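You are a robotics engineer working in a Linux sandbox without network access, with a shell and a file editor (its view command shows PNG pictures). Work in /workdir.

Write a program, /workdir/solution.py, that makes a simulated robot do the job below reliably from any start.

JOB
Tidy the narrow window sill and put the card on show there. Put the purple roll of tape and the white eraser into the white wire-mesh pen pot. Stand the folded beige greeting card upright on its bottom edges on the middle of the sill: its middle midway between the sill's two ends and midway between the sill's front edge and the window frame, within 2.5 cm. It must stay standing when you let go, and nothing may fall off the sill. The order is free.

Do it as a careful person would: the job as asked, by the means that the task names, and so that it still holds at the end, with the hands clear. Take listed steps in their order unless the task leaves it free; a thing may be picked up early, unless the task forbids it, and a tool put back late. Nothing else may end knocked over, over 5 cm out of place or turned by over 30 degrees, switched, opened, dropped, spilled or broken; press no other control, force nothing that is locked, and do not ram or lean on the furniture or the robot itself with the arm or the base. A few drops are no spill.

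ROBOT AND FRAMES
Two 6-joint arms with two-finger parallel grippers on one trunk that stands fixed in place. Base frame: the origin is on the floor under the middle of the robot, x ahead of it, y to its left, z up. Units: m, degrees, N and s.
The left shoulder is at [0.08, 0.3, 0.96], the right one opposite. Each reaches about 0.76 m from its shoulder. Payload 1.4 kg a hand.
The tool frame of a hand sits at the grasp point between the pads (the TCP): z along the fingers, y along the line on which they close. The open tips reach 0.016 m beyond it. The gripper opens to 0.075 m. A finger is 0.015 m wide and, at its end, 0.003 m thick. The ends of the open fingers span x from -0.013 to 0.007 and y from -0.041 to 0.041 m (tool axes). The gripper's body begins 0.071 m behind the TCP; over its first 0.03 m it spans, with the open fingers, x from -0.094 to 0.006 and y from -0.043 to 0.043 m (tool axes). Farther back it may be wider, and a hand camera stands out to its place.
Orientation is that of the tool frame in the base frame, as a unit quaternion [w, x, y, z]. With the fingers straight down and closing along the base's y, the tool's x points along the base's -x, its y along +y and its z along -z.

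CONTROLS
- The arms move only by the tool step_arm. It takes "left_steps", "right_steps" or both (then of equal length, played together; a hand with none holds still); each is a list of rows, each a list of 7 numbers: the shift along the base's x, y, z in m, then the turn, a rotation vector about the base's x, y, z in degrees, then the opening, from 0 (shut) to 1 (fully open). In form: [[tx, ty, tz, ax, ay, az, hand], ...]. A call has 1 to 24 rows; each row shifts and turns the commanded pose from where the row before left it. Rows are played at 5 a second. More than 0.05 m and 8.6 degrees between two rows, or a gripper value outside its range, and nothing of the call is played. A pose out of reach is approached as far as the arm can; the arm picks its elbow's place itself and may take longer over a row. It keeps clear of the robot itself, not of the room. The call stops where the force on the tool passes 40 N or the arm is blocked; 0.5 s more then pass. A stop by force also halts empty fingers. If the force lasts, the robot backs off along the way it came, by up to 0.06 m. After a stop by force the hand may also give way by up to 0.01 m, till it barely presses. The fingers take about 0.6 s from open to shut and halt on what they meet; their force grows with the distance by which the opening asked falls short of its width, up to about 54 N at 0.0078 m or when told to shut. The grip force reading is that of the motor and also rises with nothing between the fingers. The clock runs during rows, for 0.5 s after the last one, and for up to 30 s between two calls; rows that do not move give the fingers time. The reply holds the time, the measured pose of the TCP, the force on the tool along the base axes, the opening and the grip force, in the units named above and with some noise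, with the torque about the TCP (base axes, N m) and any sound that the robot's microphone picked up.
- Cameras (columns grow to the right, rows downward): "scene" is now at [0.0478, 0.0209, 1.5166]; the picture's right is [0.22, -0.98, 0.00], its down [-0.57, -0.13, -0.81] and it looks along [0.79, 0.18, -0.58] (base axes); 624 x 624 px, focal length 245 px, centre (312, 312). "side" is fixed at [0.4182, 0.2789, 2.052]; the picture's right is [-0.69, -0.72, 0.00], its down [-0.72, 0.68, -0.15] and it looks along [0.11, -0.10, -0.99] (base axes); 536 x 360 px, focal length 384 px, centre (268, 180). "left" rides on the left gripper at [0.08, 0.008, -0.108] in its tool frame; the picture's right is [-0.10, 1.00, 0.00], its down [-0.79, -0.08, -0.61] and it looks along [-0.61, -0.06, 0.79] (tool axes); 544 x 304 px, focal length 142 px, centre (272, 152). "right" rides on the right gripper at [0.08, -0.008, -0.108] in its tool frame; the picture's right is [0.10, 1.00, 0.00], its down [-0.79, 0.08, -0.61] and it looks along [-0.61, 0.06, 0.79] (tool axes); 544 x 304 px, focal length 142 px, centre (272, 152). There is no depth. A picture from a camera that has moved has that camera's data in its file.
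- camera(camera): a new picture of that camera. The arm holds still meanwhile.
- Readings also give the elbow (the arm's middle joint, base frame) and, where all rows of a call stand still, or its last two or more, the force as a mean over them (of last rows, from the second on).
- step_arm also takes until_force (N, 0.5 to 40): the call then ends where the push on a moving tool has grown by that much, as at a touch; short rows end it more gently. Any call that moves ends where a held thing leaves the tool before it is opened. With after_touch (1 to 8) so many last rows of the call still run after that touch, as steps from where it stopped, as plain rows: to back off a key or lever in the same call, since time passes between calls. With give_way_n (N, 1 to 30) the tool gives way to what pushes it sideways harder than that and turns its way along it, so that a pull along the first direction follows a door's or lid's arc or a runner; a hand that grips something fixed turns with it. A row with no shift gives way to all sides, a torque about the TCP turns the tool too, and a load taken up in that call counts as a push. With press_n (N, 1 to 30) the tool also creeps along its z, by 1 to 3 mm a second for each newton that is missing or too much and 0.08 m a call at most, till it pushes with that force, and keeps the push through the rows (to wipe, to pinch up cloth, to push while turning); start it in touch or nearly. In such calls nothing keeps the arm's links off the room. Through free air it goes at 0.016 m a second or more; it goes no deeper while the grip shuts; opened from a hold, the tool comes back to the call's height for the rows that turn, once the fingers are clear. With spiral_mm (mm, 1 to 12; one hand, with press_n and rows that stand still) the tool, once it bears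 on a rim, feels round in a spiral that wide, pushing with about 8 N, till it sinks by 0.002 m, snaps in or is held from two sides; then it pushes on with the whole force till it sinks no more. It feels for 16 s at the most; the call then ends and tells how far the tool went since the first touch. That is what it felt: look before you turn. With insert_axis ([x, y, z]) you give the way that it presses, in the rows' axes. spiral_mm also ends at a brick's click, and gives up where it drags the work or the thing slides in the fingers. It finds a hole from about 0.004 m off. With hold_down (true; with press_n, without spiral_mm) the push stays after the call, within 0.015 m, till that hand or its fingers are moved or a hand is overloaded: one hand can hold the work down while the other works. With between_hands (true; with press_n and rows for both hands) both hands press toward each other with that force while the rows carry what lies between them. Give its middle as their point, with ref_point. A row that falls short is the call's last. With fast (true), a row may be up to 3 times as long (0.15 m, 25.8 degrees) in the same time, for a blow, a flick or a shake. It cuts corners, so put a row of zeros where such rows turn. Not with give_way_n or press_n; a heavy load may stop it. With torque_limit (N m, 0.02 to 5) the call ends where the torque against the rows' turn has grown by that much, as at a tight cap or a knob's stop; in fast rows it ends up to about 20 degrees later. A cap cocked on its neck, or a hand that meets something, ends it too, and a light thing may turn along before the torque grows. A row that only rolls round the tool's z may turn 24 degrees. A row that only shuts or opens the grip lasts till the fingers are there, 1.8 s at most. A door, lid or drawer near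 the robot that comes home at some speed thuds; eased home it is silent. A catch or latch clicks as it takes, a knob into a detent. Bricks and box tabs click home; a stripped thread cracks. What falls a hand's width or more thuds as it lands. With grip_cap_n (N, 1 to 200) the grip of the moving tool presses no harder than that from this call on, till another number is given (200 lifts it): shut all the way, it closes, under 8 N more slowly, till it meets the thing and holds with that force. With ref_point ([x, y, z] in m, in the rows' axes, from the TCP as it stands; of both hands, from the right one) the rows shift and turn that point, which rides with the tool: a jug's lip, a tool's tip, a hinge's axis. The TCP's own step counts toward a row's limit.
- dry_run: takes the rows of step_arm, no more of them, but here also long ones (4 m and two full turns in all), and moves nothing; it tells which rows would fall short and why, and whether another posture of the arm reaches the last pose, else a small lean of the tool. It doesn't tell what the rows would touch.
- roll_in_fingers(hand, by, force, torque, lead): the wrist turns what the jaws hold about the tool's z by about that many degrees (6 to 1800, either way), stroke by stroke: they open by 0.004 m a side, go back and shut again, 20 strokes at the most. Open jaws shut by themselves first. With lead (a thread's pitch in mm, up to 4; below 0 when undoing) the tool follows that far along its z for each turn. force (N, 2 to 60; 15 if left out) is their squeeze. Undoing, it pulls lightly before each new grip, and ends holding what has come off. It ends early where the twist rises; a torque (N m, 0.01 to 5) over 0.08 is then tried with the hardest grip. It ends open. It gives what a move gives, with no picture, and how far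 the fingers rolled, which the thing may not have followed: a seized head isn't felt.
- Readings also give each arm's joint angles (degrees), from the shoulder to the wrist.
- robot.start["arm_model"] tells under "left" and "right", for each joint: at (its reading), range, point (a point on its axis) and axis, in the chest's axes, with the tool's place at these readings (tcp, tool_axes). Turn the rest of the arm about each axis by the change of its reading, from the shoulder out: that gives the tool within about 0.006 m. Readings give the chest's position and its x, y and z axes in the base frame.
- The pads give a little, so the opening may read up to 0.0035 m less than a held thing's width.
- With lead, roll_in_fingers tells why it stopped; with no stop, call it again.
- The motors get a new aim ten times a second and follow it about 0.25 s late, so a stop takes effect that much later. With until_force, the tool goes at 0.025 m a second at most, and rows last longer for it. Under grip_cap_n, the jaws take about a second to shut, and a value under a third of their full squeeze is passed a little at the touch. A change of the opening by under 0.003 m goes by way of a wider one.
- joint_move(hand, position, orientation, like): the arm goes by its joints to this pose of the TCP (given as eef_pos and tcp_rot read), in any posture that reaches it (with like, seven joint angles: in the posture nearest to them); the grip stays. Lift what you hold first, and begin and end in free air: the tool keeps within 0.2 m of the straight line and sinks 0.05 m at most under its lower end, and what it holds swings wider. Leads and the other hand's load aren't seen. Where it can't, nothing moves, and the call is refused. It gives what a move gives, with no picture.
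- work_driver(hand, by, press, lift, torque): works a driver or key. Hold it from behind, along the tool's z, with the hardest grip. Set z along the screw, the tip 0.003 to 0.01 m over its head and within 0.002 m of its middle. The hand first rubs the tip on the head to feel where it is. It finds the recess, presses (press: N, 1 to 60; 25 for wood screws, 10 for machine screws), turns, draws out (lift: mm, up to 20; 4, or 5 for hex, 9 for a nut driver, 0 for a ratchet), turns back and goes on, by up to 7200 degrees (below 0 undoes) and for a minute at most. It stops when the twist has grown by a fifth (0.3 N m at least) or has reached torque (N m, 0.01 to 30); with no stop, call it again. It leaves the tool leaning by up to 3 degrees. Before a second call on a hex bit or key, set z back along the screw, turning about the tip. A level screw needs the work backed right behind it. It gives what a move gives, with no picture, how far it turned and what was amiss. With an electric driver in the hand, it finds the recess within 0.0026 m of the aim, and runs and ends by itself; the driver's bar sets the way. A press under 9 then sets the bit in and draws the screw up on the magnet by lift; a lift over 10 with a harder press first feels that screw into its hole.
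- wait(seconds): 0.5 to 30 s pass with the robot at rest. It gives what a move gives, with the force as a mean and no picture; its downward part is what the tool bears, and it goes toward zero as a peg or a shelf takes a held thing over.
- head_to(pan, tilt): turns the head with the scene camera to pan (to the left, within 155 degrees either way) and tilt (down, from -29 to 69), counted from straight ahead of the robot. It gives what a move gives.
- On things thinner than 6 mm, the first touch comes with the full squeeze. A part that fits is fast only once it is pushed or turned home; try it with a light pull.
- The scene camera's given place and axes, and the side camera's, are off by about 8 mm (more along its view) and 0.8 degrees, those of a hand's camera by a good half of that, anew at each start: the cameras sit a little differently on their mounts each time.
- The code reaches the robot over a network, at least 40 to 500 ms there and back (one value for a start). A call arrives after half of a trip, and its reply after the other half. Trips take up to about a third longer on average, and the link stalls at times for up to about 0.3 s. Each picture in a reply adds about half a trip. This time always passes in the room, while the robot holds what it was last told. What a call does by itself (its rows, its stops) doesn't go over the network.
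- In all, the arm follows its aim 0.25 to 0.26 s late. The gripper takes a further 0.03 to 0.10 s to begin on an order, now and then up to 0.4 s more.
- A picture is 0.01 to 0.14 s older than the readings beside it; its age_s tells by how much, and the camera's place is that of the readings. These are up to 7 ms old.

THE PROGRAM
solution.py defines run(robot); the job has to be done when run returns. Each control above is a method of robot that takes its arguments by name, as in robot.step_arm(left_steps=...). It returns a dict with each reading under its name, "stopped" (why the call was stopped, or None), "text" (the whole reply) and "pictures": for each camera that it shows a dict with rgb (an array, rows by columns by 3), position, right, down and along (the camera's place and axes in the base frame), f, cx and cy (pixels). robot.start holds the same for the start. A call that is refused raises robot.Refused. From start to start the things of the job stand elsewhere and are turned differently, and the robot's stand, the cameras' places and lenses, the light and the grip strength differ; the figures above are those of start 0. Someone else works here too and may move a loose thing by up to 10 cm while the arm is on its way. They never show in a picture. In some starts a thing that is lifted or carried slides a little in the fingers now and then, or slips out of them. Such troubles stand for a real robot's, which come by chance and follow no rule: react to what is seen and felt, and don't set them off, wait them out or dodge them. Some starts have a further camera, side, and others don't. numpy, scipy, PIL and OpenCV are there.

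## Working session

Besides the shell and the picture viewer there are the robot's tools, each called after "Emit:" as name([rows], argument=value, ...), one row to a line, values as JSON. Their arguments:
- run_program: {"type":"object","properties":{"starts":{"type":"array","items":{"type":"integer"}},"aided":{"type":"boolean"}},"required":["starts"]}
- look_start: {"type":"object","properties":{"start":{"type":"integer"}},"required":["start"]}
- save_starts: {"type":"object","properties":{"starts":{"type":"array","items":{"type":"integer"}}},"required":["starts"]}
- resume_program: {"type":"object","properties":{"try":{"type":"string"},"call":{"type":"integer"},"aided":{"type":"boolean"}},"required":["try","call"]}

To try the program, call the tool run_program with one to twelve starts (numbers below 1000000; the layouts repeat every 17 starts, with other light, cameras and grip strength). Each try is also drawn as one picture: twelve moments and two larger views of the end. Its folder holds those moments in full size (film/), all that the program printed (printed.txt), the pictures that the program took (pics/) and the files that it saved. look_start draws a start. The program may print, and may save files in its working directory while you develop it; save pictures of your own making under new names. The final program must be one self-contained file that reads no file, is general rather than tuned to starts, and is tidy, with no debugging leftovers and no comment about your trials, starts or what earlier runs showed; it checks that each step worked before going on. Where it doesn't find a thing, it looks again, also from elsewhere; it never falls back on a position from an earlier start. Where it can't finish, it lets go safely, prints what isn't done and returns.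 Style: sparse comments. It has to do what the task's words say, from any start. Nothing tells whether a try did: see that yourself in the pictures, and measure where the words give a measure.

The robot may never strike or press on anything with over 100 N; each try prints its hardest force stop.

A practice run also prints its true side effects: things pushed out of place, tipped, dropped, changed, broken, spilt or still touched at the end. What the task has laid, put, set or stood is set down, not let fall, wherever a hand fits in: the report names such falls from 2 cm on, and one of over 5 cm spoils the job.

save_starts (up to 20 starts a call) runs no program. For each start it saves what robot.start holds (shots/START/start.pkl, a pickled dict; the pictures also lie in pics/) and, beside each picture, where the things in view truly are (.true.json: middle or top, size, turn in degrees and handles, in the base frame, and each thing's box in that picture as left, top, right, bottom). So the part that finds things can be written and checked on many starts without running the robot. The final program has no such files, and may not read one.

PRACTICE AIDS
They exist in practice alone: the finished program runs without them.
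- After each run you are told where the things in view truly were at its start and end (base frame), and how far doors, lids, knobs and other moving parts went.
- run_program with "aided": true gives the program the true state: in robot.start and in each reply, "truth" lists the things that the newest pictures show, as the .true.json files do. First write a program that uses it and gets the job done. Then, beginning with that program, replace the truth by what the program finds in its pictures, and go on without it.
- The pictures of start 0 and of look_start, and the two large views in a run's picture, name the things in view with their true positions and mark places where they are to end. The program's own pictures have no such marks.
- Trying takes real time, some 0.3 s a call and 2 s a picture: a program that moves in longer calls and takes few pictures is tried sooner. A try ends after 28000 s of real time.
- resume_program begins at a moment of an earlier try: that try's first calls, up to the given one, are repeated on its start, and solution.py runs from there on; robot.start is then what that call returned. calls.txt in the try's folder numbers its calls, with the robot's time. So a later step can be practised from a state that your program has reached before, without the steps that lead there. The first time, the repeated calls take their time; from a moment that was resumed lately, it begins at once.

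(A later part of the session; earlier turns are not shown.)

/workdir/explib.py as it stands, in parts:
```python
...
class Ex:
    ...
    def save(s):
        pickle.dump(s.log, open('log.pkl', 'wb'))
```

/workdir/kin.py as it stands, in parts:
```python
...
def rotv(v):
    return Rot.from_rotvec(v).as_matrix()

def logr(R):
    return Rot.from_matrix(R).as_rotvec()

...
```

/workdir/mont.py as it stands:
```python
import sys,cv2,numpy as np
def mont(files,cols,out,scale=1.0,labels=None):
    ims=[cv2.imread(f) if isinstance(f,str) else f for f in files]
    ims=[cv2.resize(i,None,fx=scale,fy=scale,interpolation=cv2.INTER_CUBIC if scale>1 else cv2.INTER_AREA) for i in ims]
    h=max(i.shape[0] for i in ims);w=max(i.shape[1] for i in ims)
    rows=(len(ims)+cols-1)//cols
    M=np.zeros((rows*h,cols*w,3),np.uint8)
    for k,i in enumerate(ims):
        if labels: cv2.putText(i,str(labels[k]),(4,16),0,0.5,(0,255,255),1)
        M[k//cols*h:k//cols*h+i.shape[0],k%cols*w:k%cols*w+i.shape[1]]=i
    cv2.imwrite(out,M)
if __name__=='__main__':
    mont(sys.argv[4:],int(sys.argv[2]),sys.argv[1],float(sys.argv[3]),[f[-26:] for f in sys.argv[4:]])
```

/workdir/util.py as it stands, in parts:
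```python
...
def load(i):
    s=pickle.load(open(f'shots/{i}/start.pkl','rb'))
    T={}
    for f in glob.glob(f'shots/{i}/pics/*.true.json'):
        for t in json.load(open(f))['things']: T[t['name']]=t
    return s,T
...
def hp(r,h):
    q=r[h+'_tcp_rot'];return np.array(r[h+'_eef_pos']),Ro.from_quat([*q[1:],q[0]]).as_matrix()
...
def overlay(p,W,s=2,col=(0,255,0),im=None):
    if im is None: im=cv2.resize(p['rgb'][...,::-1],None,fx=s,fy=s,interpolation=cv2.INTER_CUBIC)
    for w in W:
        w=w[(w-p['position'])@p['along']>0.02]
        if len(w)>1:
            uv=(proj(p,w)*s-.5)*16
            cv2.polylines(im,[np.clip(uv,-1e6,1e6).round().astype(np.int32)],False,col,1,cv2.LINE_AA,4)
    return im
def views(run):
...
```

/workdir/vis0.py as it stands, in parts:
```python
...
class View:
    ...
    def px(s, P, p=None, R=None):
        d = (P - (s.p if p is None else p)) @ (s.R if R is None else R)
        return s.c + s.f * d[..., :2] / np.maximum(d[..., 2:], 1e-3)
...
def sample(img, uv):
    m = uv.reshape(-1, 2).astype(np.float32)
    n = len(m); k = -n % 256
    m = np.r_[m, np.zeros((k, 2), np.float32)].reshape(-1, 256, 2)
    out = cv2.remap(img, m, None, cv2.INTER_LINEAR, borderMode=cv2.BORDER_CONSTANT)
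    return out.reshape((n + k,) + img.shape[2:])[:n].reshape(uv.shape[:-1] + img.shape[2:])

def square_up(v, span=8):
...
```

View /workdir/v/a.png

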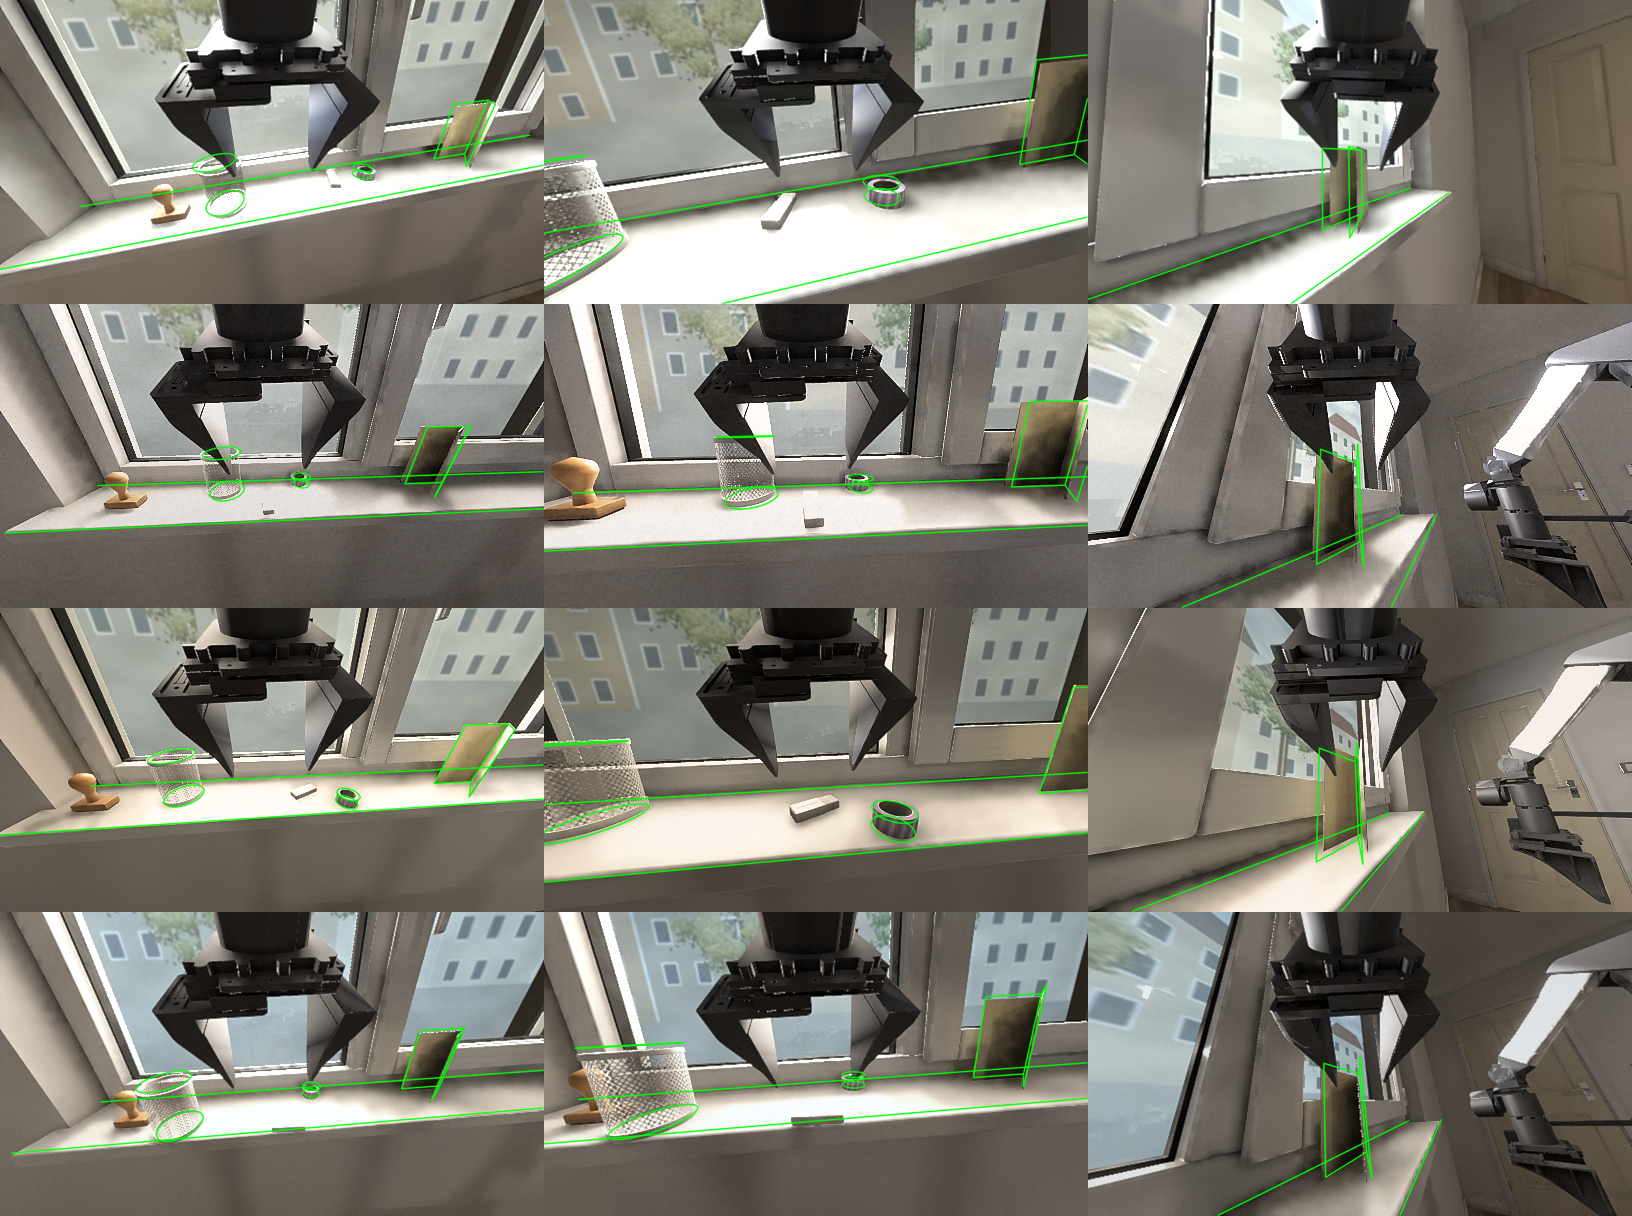

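```bash
cd /workdir; cat > prep.py <<'E'
from util import *;from vis0 import *
import os
VS=[]
for run in sorted(os.listdir('runs')):
    if not run.startswith('004'): continue
    for v in views(run):
        V=View(v['p'],v['cam']!='scene');square_up(V,8 if v['cam']!='scene' else 3)
        v['pose']=(V.p.copy(),V.R.copy());v['o']=np.array(v['T']['window sill']['top']);VS.append(v)
for i in range(17):
    s,T=load(i)
    for c in ('side',):
        V=View(s['pictures'][c]);square_up(V,3)
        VS.append(dict(tag='side',cam=c,p=s['pictures'][c],T=T,run=str(i),pose=(V.p.copy(),V.R.copy()),o=np.array(T['window sill']['top'])))
pickle.dump(VS,open('VS.pkl','wb'))
E
python3 prep.py
cat > tomo.py <<'E'
from util import *;from vis0 import *
VS=pickle.load(open(sys.argv[1],'rb'))
def resp(V,P,ax):
    uv=V.px(P);d=P-V.p
    t=V.px(P+1e-3*ax)-uv;t/=np.linalg.norm(t,axis=-1,keepdims=True)+1e-9
    g=t[...,0]*sample(V.gy,uv)-t[...,1]*sample(V.gx,uv)
    ok=(sample(V.free,uv)>0)&(d@V.R[:,2]>.03)
    return np.tanh(g/0.06)*ok,ok
r=0.001;out=[]
for ax,ur,vr,rng in [(1,(-.08,.18),(-.04,.14),(.08,.58)),(1,(-.08,.18),(-.04,.14),(-.55,-.1)),(2,(-.02,.18),(.56,.7),(.13,.5)),(2,(-.02,.18),(-.11,.07),(.13,.28)),(2,(-.02,.18),(-.7,-.53),(.13,.5))]:
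    U,W,S=np.meshgrid(np.arange(*ur,r),np.arange(*vr,r)[::-1],np.linspace(*rng,8))
    P=np.stack([U,S,W] if ax==1 else [U,W,S],-1)
    acc={}
    for v in VS:
        if v['cam']=='side':continue
        V=View(v['p'],v['cam'] in('left','right'));V.p,V.R=v['pose']
        g,ok=resp(V,P+v['o'],np.eye(3)[ax])
        a=acc.setdefault(v['cam']=='scene',[0,0]);a[0]=a[0]+g.sum(2);a[1]=a[1]+ok.sum(2)
    m=.7*acc[False][0]/(acc[False][1]+10)+.3*acc[True][0]/(acc[True][1]+10)
    im=np.clip(np.stack([255-np.maximum(m,0)*450,255-abs(m)*450,255-np.maximum(-m,0)*450],-1),0,255).astype(np.uint8)
    im=cv2.resize(im,None,fx=3,fy=3,interpolation=cv2.INTER_CUBIC)
    for a in np.arange(-.08,.18,.02):
        for b in np.arange(-.7,.7,.02):
            q=(int(round((a-ur[0])/r*3+1)),int(round((vr[1]-r-b)/r*3+1)))
            cv2.circle(im,q,1,(0,0,0),-1)
            if abs(a-ur[0])<1e-6: cv2.putText(im,'%.2f'%b,q,0,.35,(0,0,0))
        cv2.putText(im,'%.2f'%a,(q[0]-12,12),0,.35,(0,0,0))
    out.append(im)
mont(out[:2],2,'v/a.png');mont(out[2:],3,'v/b.png');mont(['v/a.png','v/b.png'],1,'v/a.png')
E
time python3 tomo.py VS.pkl
```

```text
real	0m21.829s
user	0m21.126s
sys	0m2.137s
```

View /workdir/v/a.png

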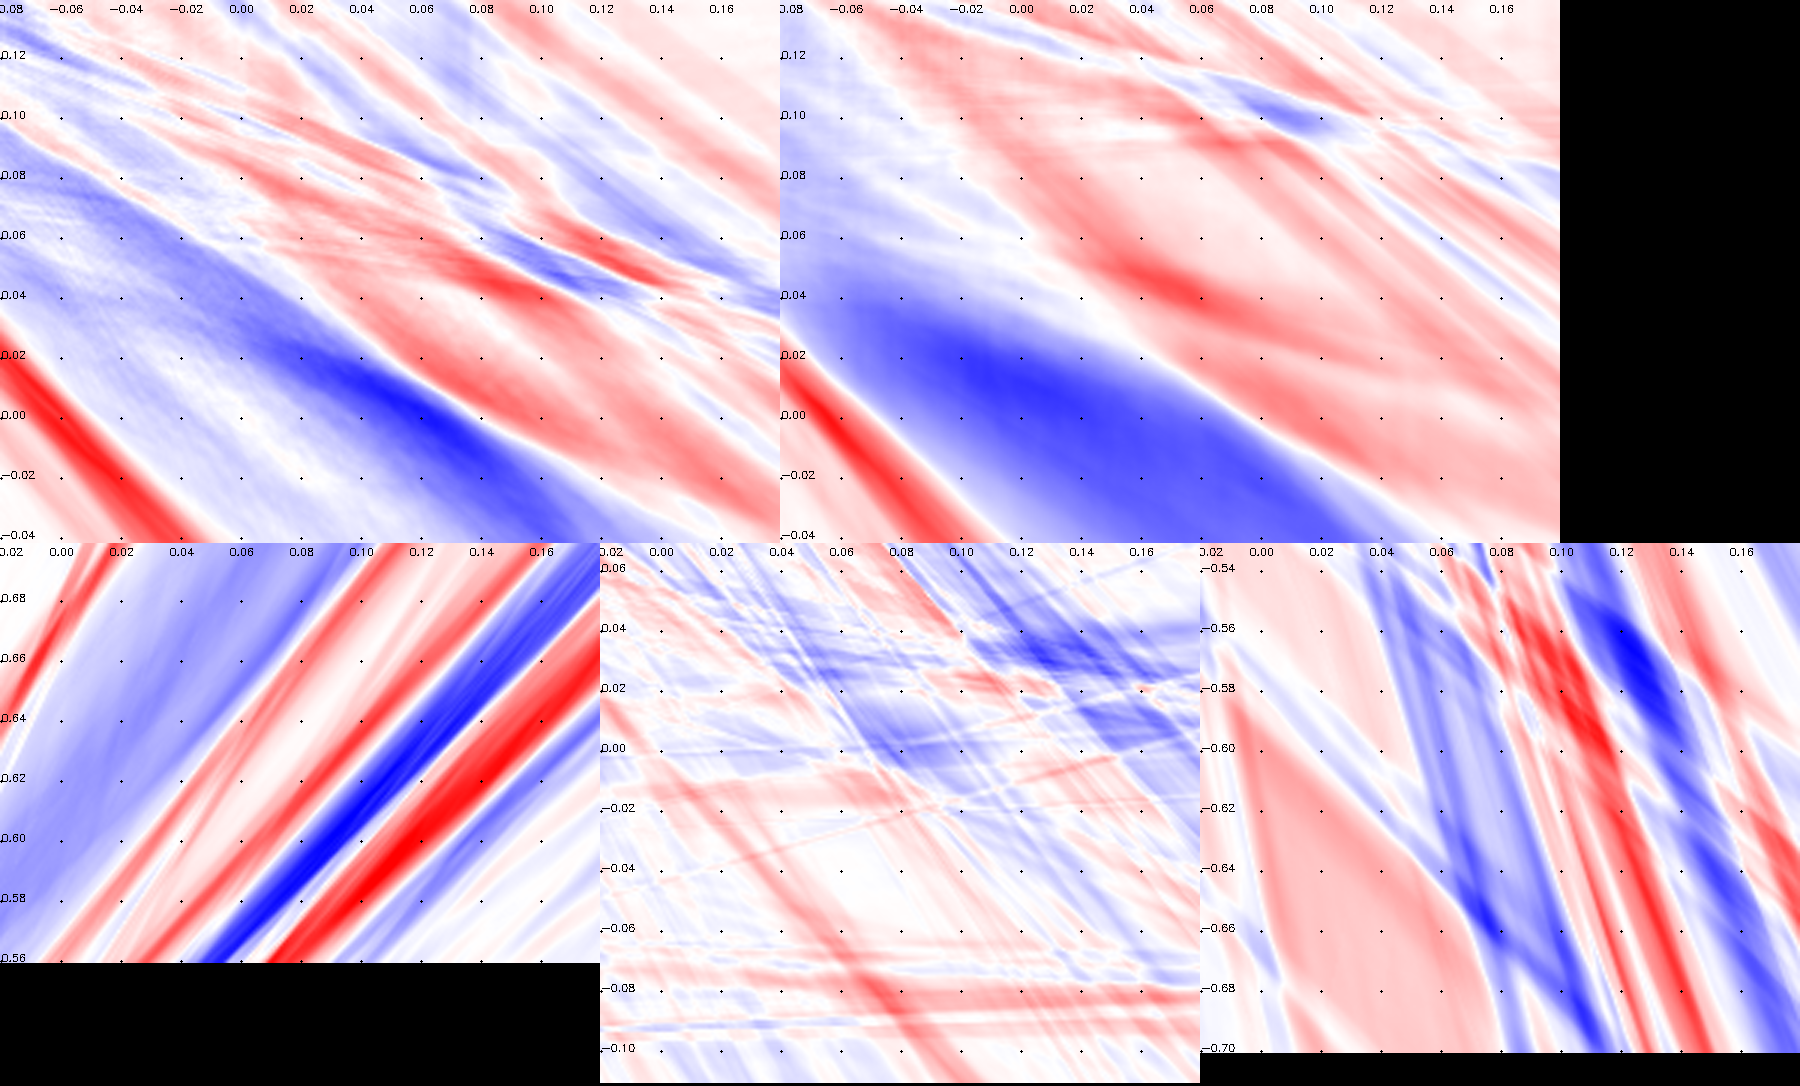

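```bash
cd /workdir; cat > vis1.py <<'E'
from vis0 import *
# axis, x, z or y, from, to, side that is brighter
EDGES = np.array([
 [1, -.056, -.002, -.68, .68, 1],
 [1, .082, .046, .04, .60, 1],
 [1, .105, .048, .05, .59, -1],
 [1, .125, .054, .05, .59, 1],
 [1, .060, .036, -.64, -.02, 1],
 [1, .064, .094, -.56, -.09, 1],
 [1, .088, .100, -.55, -.09, -1],
 [2, .082, .665, .02, .6, 1],
 [2, .082, .619, .06, .6, 1],
 [2, .105, .612, .07, .6, -1],
 [2, .125, .603, .07, .6, 1],
 [2, .125, .035, .07, .6, -1],
 [2, .107, .026, .07, .6, 1],
 [2, .064, -.074, .12, .6, 1],
 [2, .095, -.570, .12, .6, 1],
 [2, .120, -.563, .12, .6, -1],
 [2, .066, -.006, .05, .6, 0],
 [1, .082, 0, -.66, .66, 2],
])

def edge_points(v, origin, E, gap=5):
    out = []
    for k, (ax, a, b, lo, hi, sg) in enumerate(E):
        t = np.linspace(lo, hi, 700)
        P = origin + (np.c_[0 * t + a, t, 0 * t + b] if ax == 1 else np.c_[0 * t + a, 0 * t + b, t])
        uv = v.px(P)
        ok = ((P - v.p) @ v.R[:, 2] > .03) & (sample(v.free, uv) > 0) & (uv > 3).all(1) & (uv < [v.w - 4, v.h - 4]).all(1)
        P, uv = P[ok], uv[ok]
        if len(P) < 2: continue
        i = np.unique(np.linalg.norm(uv - uv[0], axis=1) // gap, return_index=True)[1]
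        if len(i) < 4: continue
        t = uv[-1] - uv[0]; t /= np.linalg.norm(t)
        out.append((k, P[i], np.array([-t[1], t[0]])))
    return out

def across(v, uv, n):
    return sample(v.gx, uv) * n[..., 0] + sample(v.gy, uv) * n[..., 1]

def response(v, uv, n, sg):
    if sg == 2:
        return (sample(v.lum, uv + 2.5 * n) + sample(v.lum, uv - 2.5 * n) - 2 * sample(v.lum, uv)) / 4
    g = across(v, uv, n)
    return np.abs(g) if sg == 0 else g * sg

def slide(v, origin, E, span, step):
    g = [np.arange(-s, s + step / 2, step) for s in span]
    S = [0, 0]
    for k, P, n in edge_points(v, origin, E, 8):
        ax = int(E[k, 0])
        if E[k, 5] in (0, 2): continue
        a, b = np.meshgrid(g[0], g[3 - ax], indexing='ij')
        d = np.stack([a, 0 * a, b] if ax == 1 else [a, b, 0 * a], -1)
        r = np.tanh(response(v, v.px(P - d[:, :, None]), n, E[k, 5]) / .08)
        S[ax - 1] = S[ax - 1] + r.sum(2) / (len(P) + 8)
    G = np.stack(np.meshgrid(*g, indexing='ij'), -1)
    S = (S[0] + np.zeros(G.shape[:3:2]))[:, None, :] + (S[1] + np.zeros(G.shape[:2]))[:, :, None] - 0.5 * ((G / span) ** 2).sum(-1)
    v.p = v.p + G.reshape(-1, 3)[S.argmax()]
    return S.max()

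def measure(v, origin, E, reach):
    rows = []
    o = np.arange(-reach, reach + .01, .5)
    for k, P, n in edge_points(v, origin, E):
        uv = v.px(P)
        r = response(v, uv[:, None] + o[:, None] * n, n, E[k, 5])
        r = cv2.blur(r, (1, 3))
        i = np.clip((r * np.exp(-.5 * (o / reach) ** 2)).argmax(1), 1, len(o) - 2); j = np.arange(len(P))
        a, b, c = r[j, i - 1], r[j, i], r[j, i + 1]
        ok = (b >= a) & (b >= c) & (b > .008)
        off = o[i] + .25 * (a - c) / np.minimum(a - 2 * b + c, -1e-6)
        w = ok * np.tanh(np.maximum(b, 0) / .04) ** 2 * 4 / (len(P) + 10) * (.3 if E[k, 5] in (0, 2) else 1)
        d = P - v.p
        JP = np.stack([(v.px(P + 1e-4 * e) - uv) @ n for e in np.eye(3)], 1) / 1e-4
        rows.append((k, np.where(ok, off, 0), w, np.c_[-JP, np.cross(JP, d)], JP[:, [0, 3 - int(E[k, 0])]]))
    return rows

def polish(v, origin, E, sp=.01, sr=.01):
    p0, R0 = v.p.copy(), v.R.copy()
    W = np.diag([1 / sp ** 2] * 3 + [1 / sr ** 2] * 3)
    for reach, c in ((3, 1.5), (2.5, 1), (2, .7), (2, .7)):
        rows = measure(v, origin, E, reach)
        r, w, J = (np.concatenate([x[i] for x in rows]) for i in (1, 2, 3))
        x = np.zeros(6); e0 = np.r_[v.p - p0, logr(v.R @ R0.T)]
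        for _ in range(3):
            u = w / .4 ** 2 / (1 + ((r - J @ x) / c) ** 2) ** 2
            H = J.T * u @ J + W
            x = np.linalg.solve(H, J.T * u @ r - W @ e0)
        v.p = v.p + x[:3]; v.R = rotv(x[3:]) @ v.R
    return np.linalg.inv(H), u.sum() * .16
E
cat > ba.py <<'E'
from util import *;from vis1 import *
VS=[v for v in pickle.load(open('VS.pkl','rb')) if v['cam']!='side']
E=EDGES.copy()
for v in VS:
    v['V']=View(v['p'],v['cam']!='scene');v['p0']=v['pose'][0].copy();v['R0']=v['pose'][1].copy()
for it in range(8):
    n=len(E)*2;HH=np.eye(n)/.01**2;bb=-(E-EDGES)[:,1:3].ravel()/.01**2
    HH[-1,-1]=1e10
    stat=np.zeros((len(E),3))
    for v in VS:
        V=v['V']
        if it in(0,2,5):
            V.p,V.R=v['p0'].copy(),v['R0'].copy();v['s']=slide(V,v['o'],E,np.array([.021]*3),.0015 if it else .003)
        C,q=polish(V,v['o'],E,.01,.004);v['C']=C;v['q']=q
        W=np.diag([1/.007**2]*3+[1/.004**2]*3)
        Hc=W.copy();bc=-W@np.r_[V.p-v['p0'],logr(V.R@v['R0'].T)];Hx=np.zeros((6,n))
        for k,r,w,J,JL in measure(V,v['o'],E,2.5):
            u=w/.16/(1+(r/1.)**2)**2;s=slice(2*k,2*k+2)
            Hc+=J.T*u@J;bc+=J.T*u@r;Hx[:,s]+=J.T*u@JL;HH[s,s]+=JL.T*u@JL;bb[s]+=JL.T*u@r
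            stat[k]+=[u.sum(),u@r**2,w.sum()/.16]
        Ci=np.linalg.inv(Hc);HH-=Hx.T@Ci@Hx;bb-=Hx.T@Ci@bc
    d=np.linalg.solve(HH,bb);E[:,1:3]+=d.reshape(-1,2);print(it,np.abs(d).max())
print(np.c_[E,np.sqrt(np.diag(np.linalg.inv(HH))).reshape(-1,2)*1000,stat[:,0]/len(VS),np.sqrt(stat[:,1]/stat[:,0]),stat[:,0]/stat[:,2]])
np.save('E.npy',E)
for v in VS:
    V=v.pop('V');v['pose']=(V.p,V.R)
    if v['run'] in('004_start2','004_start8','004_start6','004_start14'):print(v['run'],v['tag'],((V.p-v['p0'])*1000).round(1),np.degrees(logr(V.R@v['R0'].T)).round(1),(np.sqrt(np.diag(v['C']))[:3]*1000).round(1),round(v['s'],1),round(v['q'],1))
pickle.dump(VS,open('VS2.pkl','wb'))
E
time python3 ba.py; python3 tomo.py VS2.pkl
```

```text
0 0.00834604476650709
1 0.0027665407359937105
2 0.004916335055547775
3 0.0022174729205964344
4 0.0009898677581628762
5 0.0015091445522479997
6 0.0015072462440679276
7 0.000948935327686703
[[ 1.     -0.0556 -0.0058 -0.68    0.68    1.      1.0507  0.692  11.0673  0.2842  0.834 ]
 [ 1.      0.0878  0.0463  0.04    0.6     1.      1.1335  0.3601 11.6791  0.2587  0.8581]
 [ 1.      0.114   0.0479  0.05    0.59   -1.      1.1871  0.3618 13.3231  0.2121  0.9082]
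 [ 1.      0.1387  0.0496  0.05    0.59    1.      1.2501  0.3702  9.5789  0.3346  0.7785]
 [ 1.      0.0669  0.0355 -0.64   -0.02    1.      1.1443  0.374   9.6997  0.2345  0.8881]
 [ 1.      0.0684  0.0952 -0.56   -0.09    1.      1.1066  0.4164  6.4523  0.3448  0.7517]
 [ 1.      0.0978  0.099  -0.55   -0.09   -1.      1.1532  0.4176  8.1496  0.2951  0.8236]
 [ 2.      0.0795  0.6627  0.02    0.6     1.      1.5086  2.067   8.0274  0.1323  0.9641]
 [ 2.      0.082   0.6163  0.06    0.6     1.      1.5746  1.9522  6.0196  0.3282  0.7887]
 [ 2.      0.1071  0.6141  0.07    0.6    -1.      1.6339  1.9138  8.6686  0.1559  0.9517]
 [ 2.      0.1297  0.6118  0.07    0.6     1.      1.7346  1.9269  8.83    0.1825  0.9312]
 [ 2.      0.1332  0.0333  0.07    0.6    -1.      1.2532  0.8932  5.4356  0.2901  0.8233]
 [ 2.      0.1141  0.0265  0.07    0.6     1.      1.2197  0.905   5.5026  0.2341  0.879 ]
 [ 2.      0.0681 -0.0768  0.12    0.6     1.      1.0957  1.0305  6.6858  0.2882  0.802 ]
 [ 2.      0.0999 -0.5696  0.12    0.6     1.      1.3235  2.1692  6.0988  0.1261  0.9662]
 [ 2.      0.1206 -0.5649  0.12    0.6    -1.      1.3832  2.1698  5.8049  0.1795  0.9294]
 [ 2.      0.0765 -0.008   0.05    0.6     0.      1.2189  0.9877  1.329   0.4478  0.608 ]
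 [ 1.      0.0808  0.     -0.66    0.66    2.      1.1635  0.01    2.8034  0.4133  0.6803]]
004_start14 scene [  3.3   0.5 -13.3] [ 0.1 -0.1  0.1] [0.8 0.6 1.9] 10.6 30.6
004_start14 survey [ 2.8 -0.7 -4.6] [ 0.  -0.1 -0. ] [0.4 1.3 1.1] 6.5 21.1
004_start14 pot [ 2.7 -0.7 -8.9] [ 0.  -0.1  0. ] [0.3 0.7 0.8] 4.8 15.8
004_start14 eraser [ 1.4 -0.  -8.8] [-0.  0. -0.] [ 0.8 10.   1.1] 3.3 13.0
004_start14 tape [  4.   -1.4 -10.7] [0.2 0.  0. ] [0.6 4.3 0.9] 3.3 12.2
004_start14 card [-14.7  -0.    5.5] [ 0.  -0.1 -0. ] [ 0.9 10.   1.4] 2.0 7.4
004_start14 card [-16.5   0.    7. ] [ 0.1 -0.2 -0.1] [ 0.9 10.   1.1] 1.7 6.1
004_start2 scene [ 13.8  -3.1 -13.7] [0.1 0.  0.1] [0.7 0.8 1.7] 9.6 37.2
004_start2 survey [2.4 8.  4.2] [ 0.  -0.1  0.1] [0.3 0.7 0.9] 8.2 30.7
004_start2 pot [-2.2  7.7  4.6] [ 0.  0. -0.] [0.2 1.4 0.5] 6.6 25.0
004_start2 eraser [3.2 3.7 2.4] [-0.1  0.  -0.2] [0.3 0.8 0.9] 4.6 15.5
004_start2 tape [5.4 3.7 2.2] [-0.  -0.  -0.1] [0.4 3.8 0.8] 4.6 15.8
004_start2 card [ 6.3 10.2 -3.8] [ 0.  -0.1  0. ] [0.8 0.8 1.2] 2.9 10.2
004_start2 card [ 6.2 11.  -4.2] [-0.  -0.1  0. ] [0.8 0.8 1.1] 2.9 10.1
004_start6 scene [ 8.   8.8 -1.3] [-0.  -0.1 -0.1] [0.6 1.  1.7] 10.8 37.2
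004_start6 survey [-6.8 -4.3 -0.8] [ 0.  -0.  -0.2] [0.3 1.2 1. ] 7.8 28.0
004_start6 pot [-5.7 -7.3 -2.8] [ 0.1 -0.1 -0.2] [0.2 1.3 0.5] 6.5 20.6
004_start6 eraser [-6.4 -4.6 -1.8] [ 0.  0. -0.] [0.3 1.  0.7] 7.6 26.4
004_start6 tape [-9.6  4.8 -2.3] [0.1 0.1 0.1] [0.6 5.4 0.8] 4.4 14.9
004_start6 card [-10.1   5.9  -4.8] [0.1 0.  0.1] [0.7 0.6 0.9] 1.6 7.6
004_start8 scene [-2.6 -3.9  6.9] [ 0.  -0.   0.1] [0.6 1.2 2.1] 9.5 32.4
004_start8 survey [-0.6 -0.8 -3. ] [ 0.  -0.1 -0. ] [0.3 0.8 1. ] 6.9 26.8
004_start8 pot [  0.   -5.  -10.7] [ 0.  -0.1  0. ] [2.3 2.9 1.3] 3.1 11.9
004_start8 eraser [-2.7  5.9 -5.6] [-0.  -0.1 -0.2] [0.5 1.6 0.9] 5.1 18.7
004_start8 tape [-3.2  0.1 -7. ] [0.  0.1 0.2] [1.1 5.5 1. ] 4.9 14.6
004_start8 card [  4.5   6.3 -12.1] [ 0.1 -0.1  0.1] [0.6 0.5 0.8] 2.0 9.2
real	0m23.312s
user	0m23.204s
sys	0m0.256s
```

View /workdir/v/a.png

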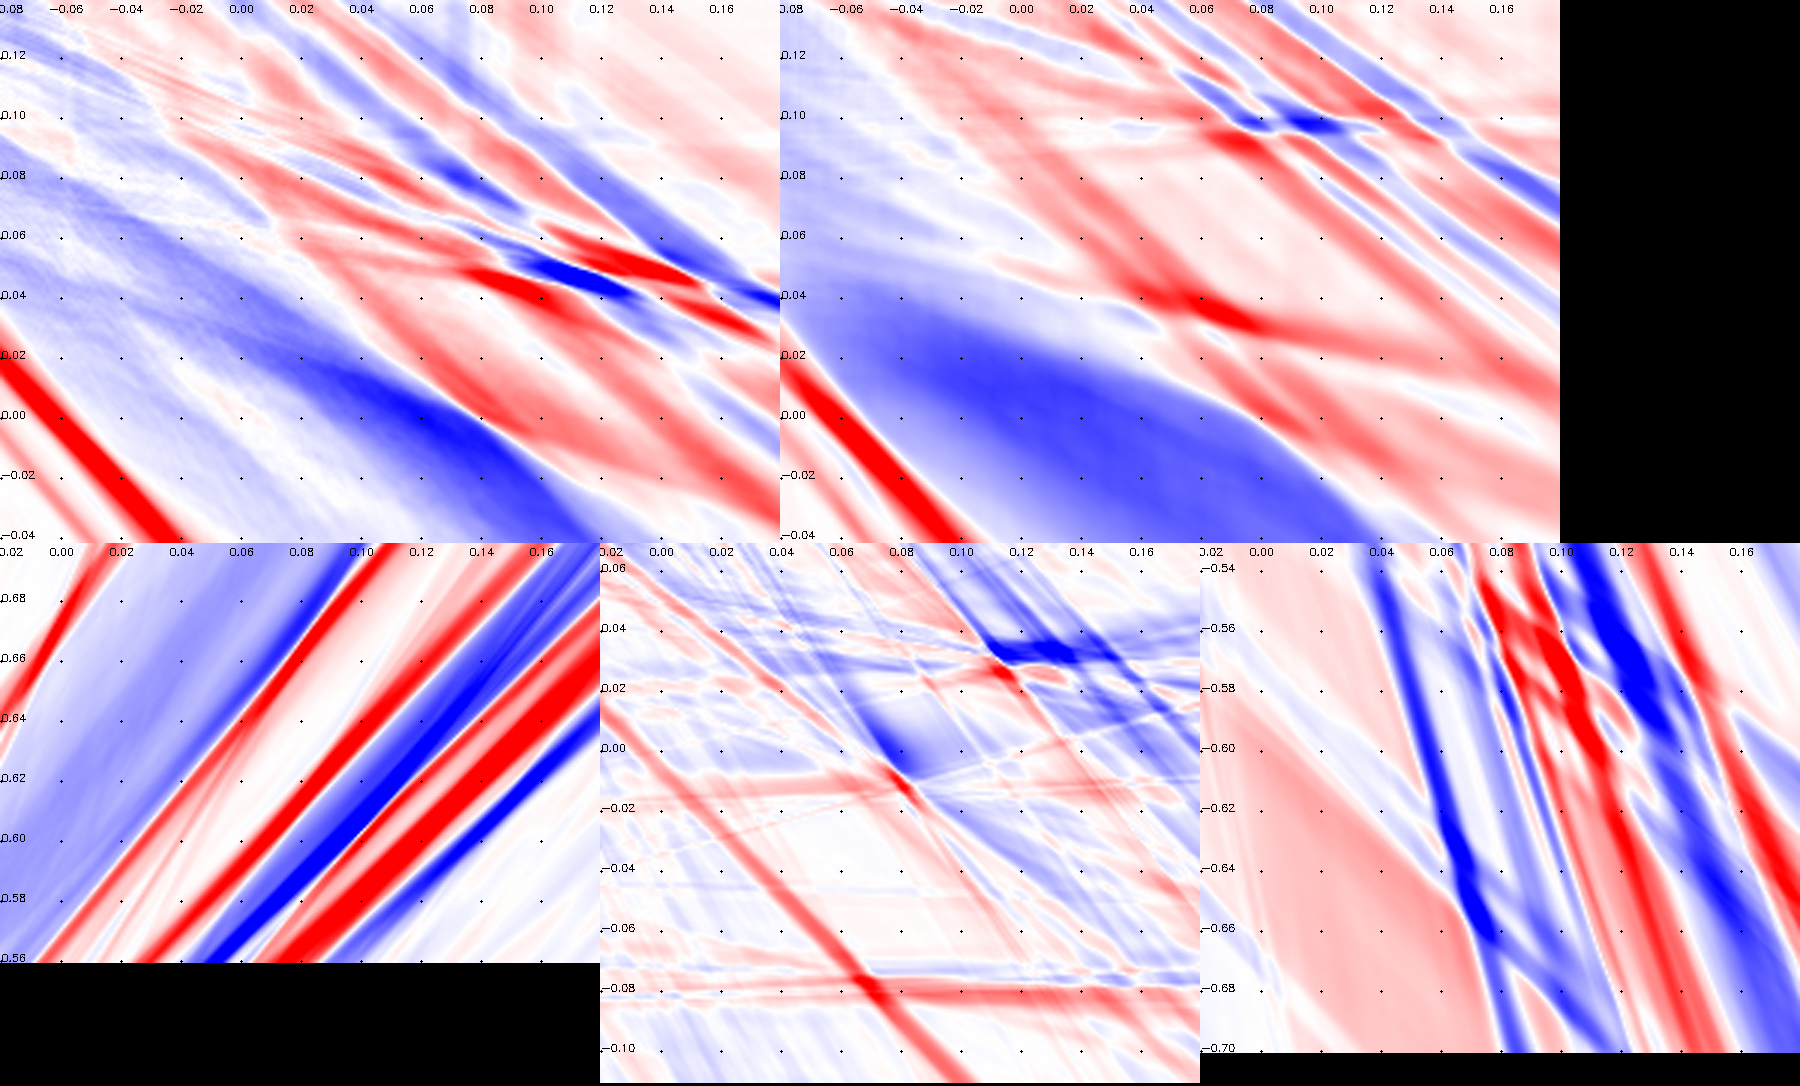

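```bash
cd /workdir; python3 -c "
from util import *;from vis1 import *
VS=pickle.load(open('VS2.pkl','rb'));ims=[]
for v in VS:
    if v['cam']!='scene':continue
    V=View(v['p']);V.p,V.R=v['pose']
    a=V.px(v['o']+[-.07,.6,0]);b=V.px(v['o']+[-.07,-.4,0])
    im=V.rgb[int(a[1])-62:int(a[1])+4,max(0,int(a[0])):int(b[0]),::-1]
    ims.append(cv2.resize(im,(930,int(66*930/im.shape[1])),interpolation=cv2.INTER_CUBIC))
mont(ims,2,'v/a.png',1,[v['run'] for v in VS if v['cam']=='scene'])
"
```

```text
(no output)
```

View /workdir/v/a.png

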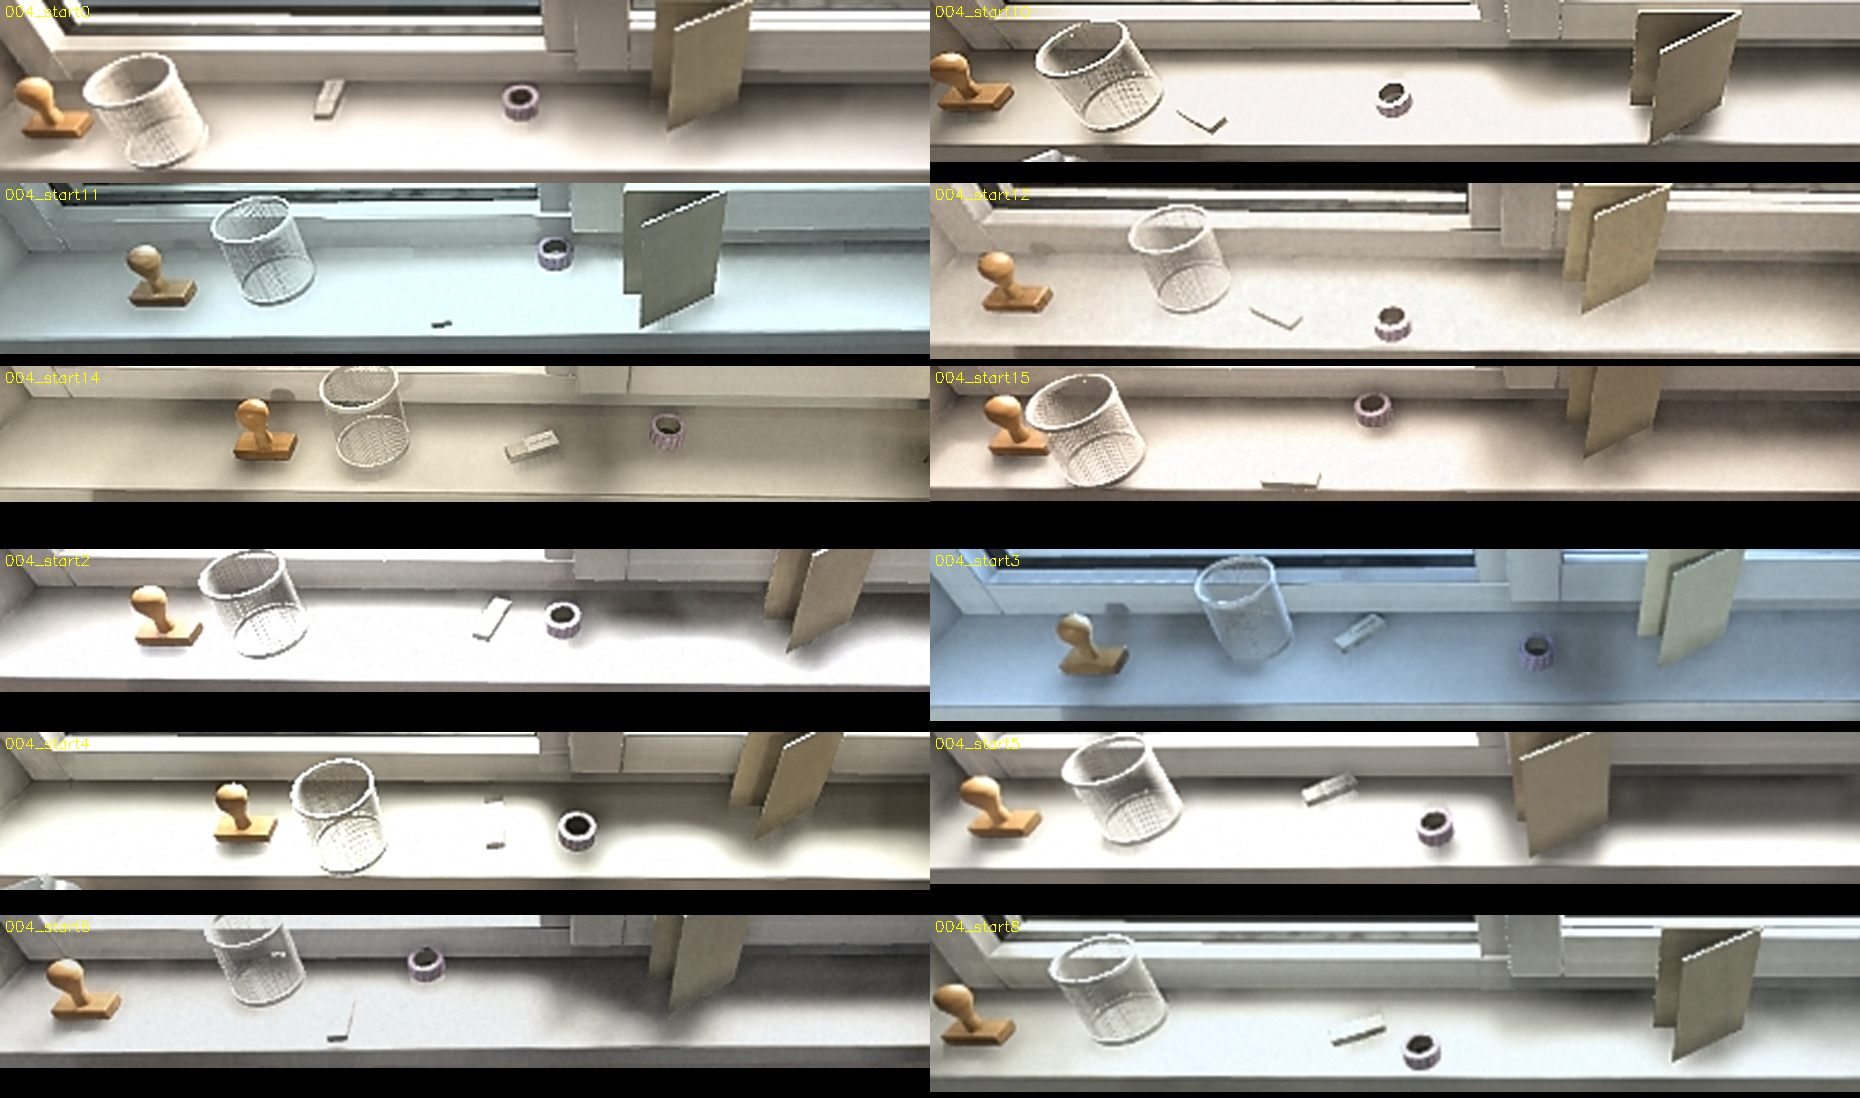

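```bash
cd /workdir; python3 -c "
from util import *;from vis1 import *
ims=[]
A=np.array([[.004,.0385,.0155],[.007,.0435,-.005],[.007,.0495,-.022],[.007,.0645,-.058]]);B=np.array([[-.003,.0375,.014],[-.025,.0385,-.01],[-.045,.04,-.028]])
for i,h in [(0,'left'),(3,'left'),(7,'left'),(9,'right'),(13,'right'),(16,'right')]:
    s,T=load(i);p=dict(s['pictures'][h]);t,R=hp(s,h)
    p['rgb']=(255*(p['rgb']/255.)**.7).astype(np.uint8)
    W=[(X*[1,k,1])@R.T+t for X in(A,B) for k in(1,-1)]
    ims.append(overlay(p,W,4)[480:880,660:1540])
mont(ims,2,'v/a.png')
"
```

```text
(no output)
```

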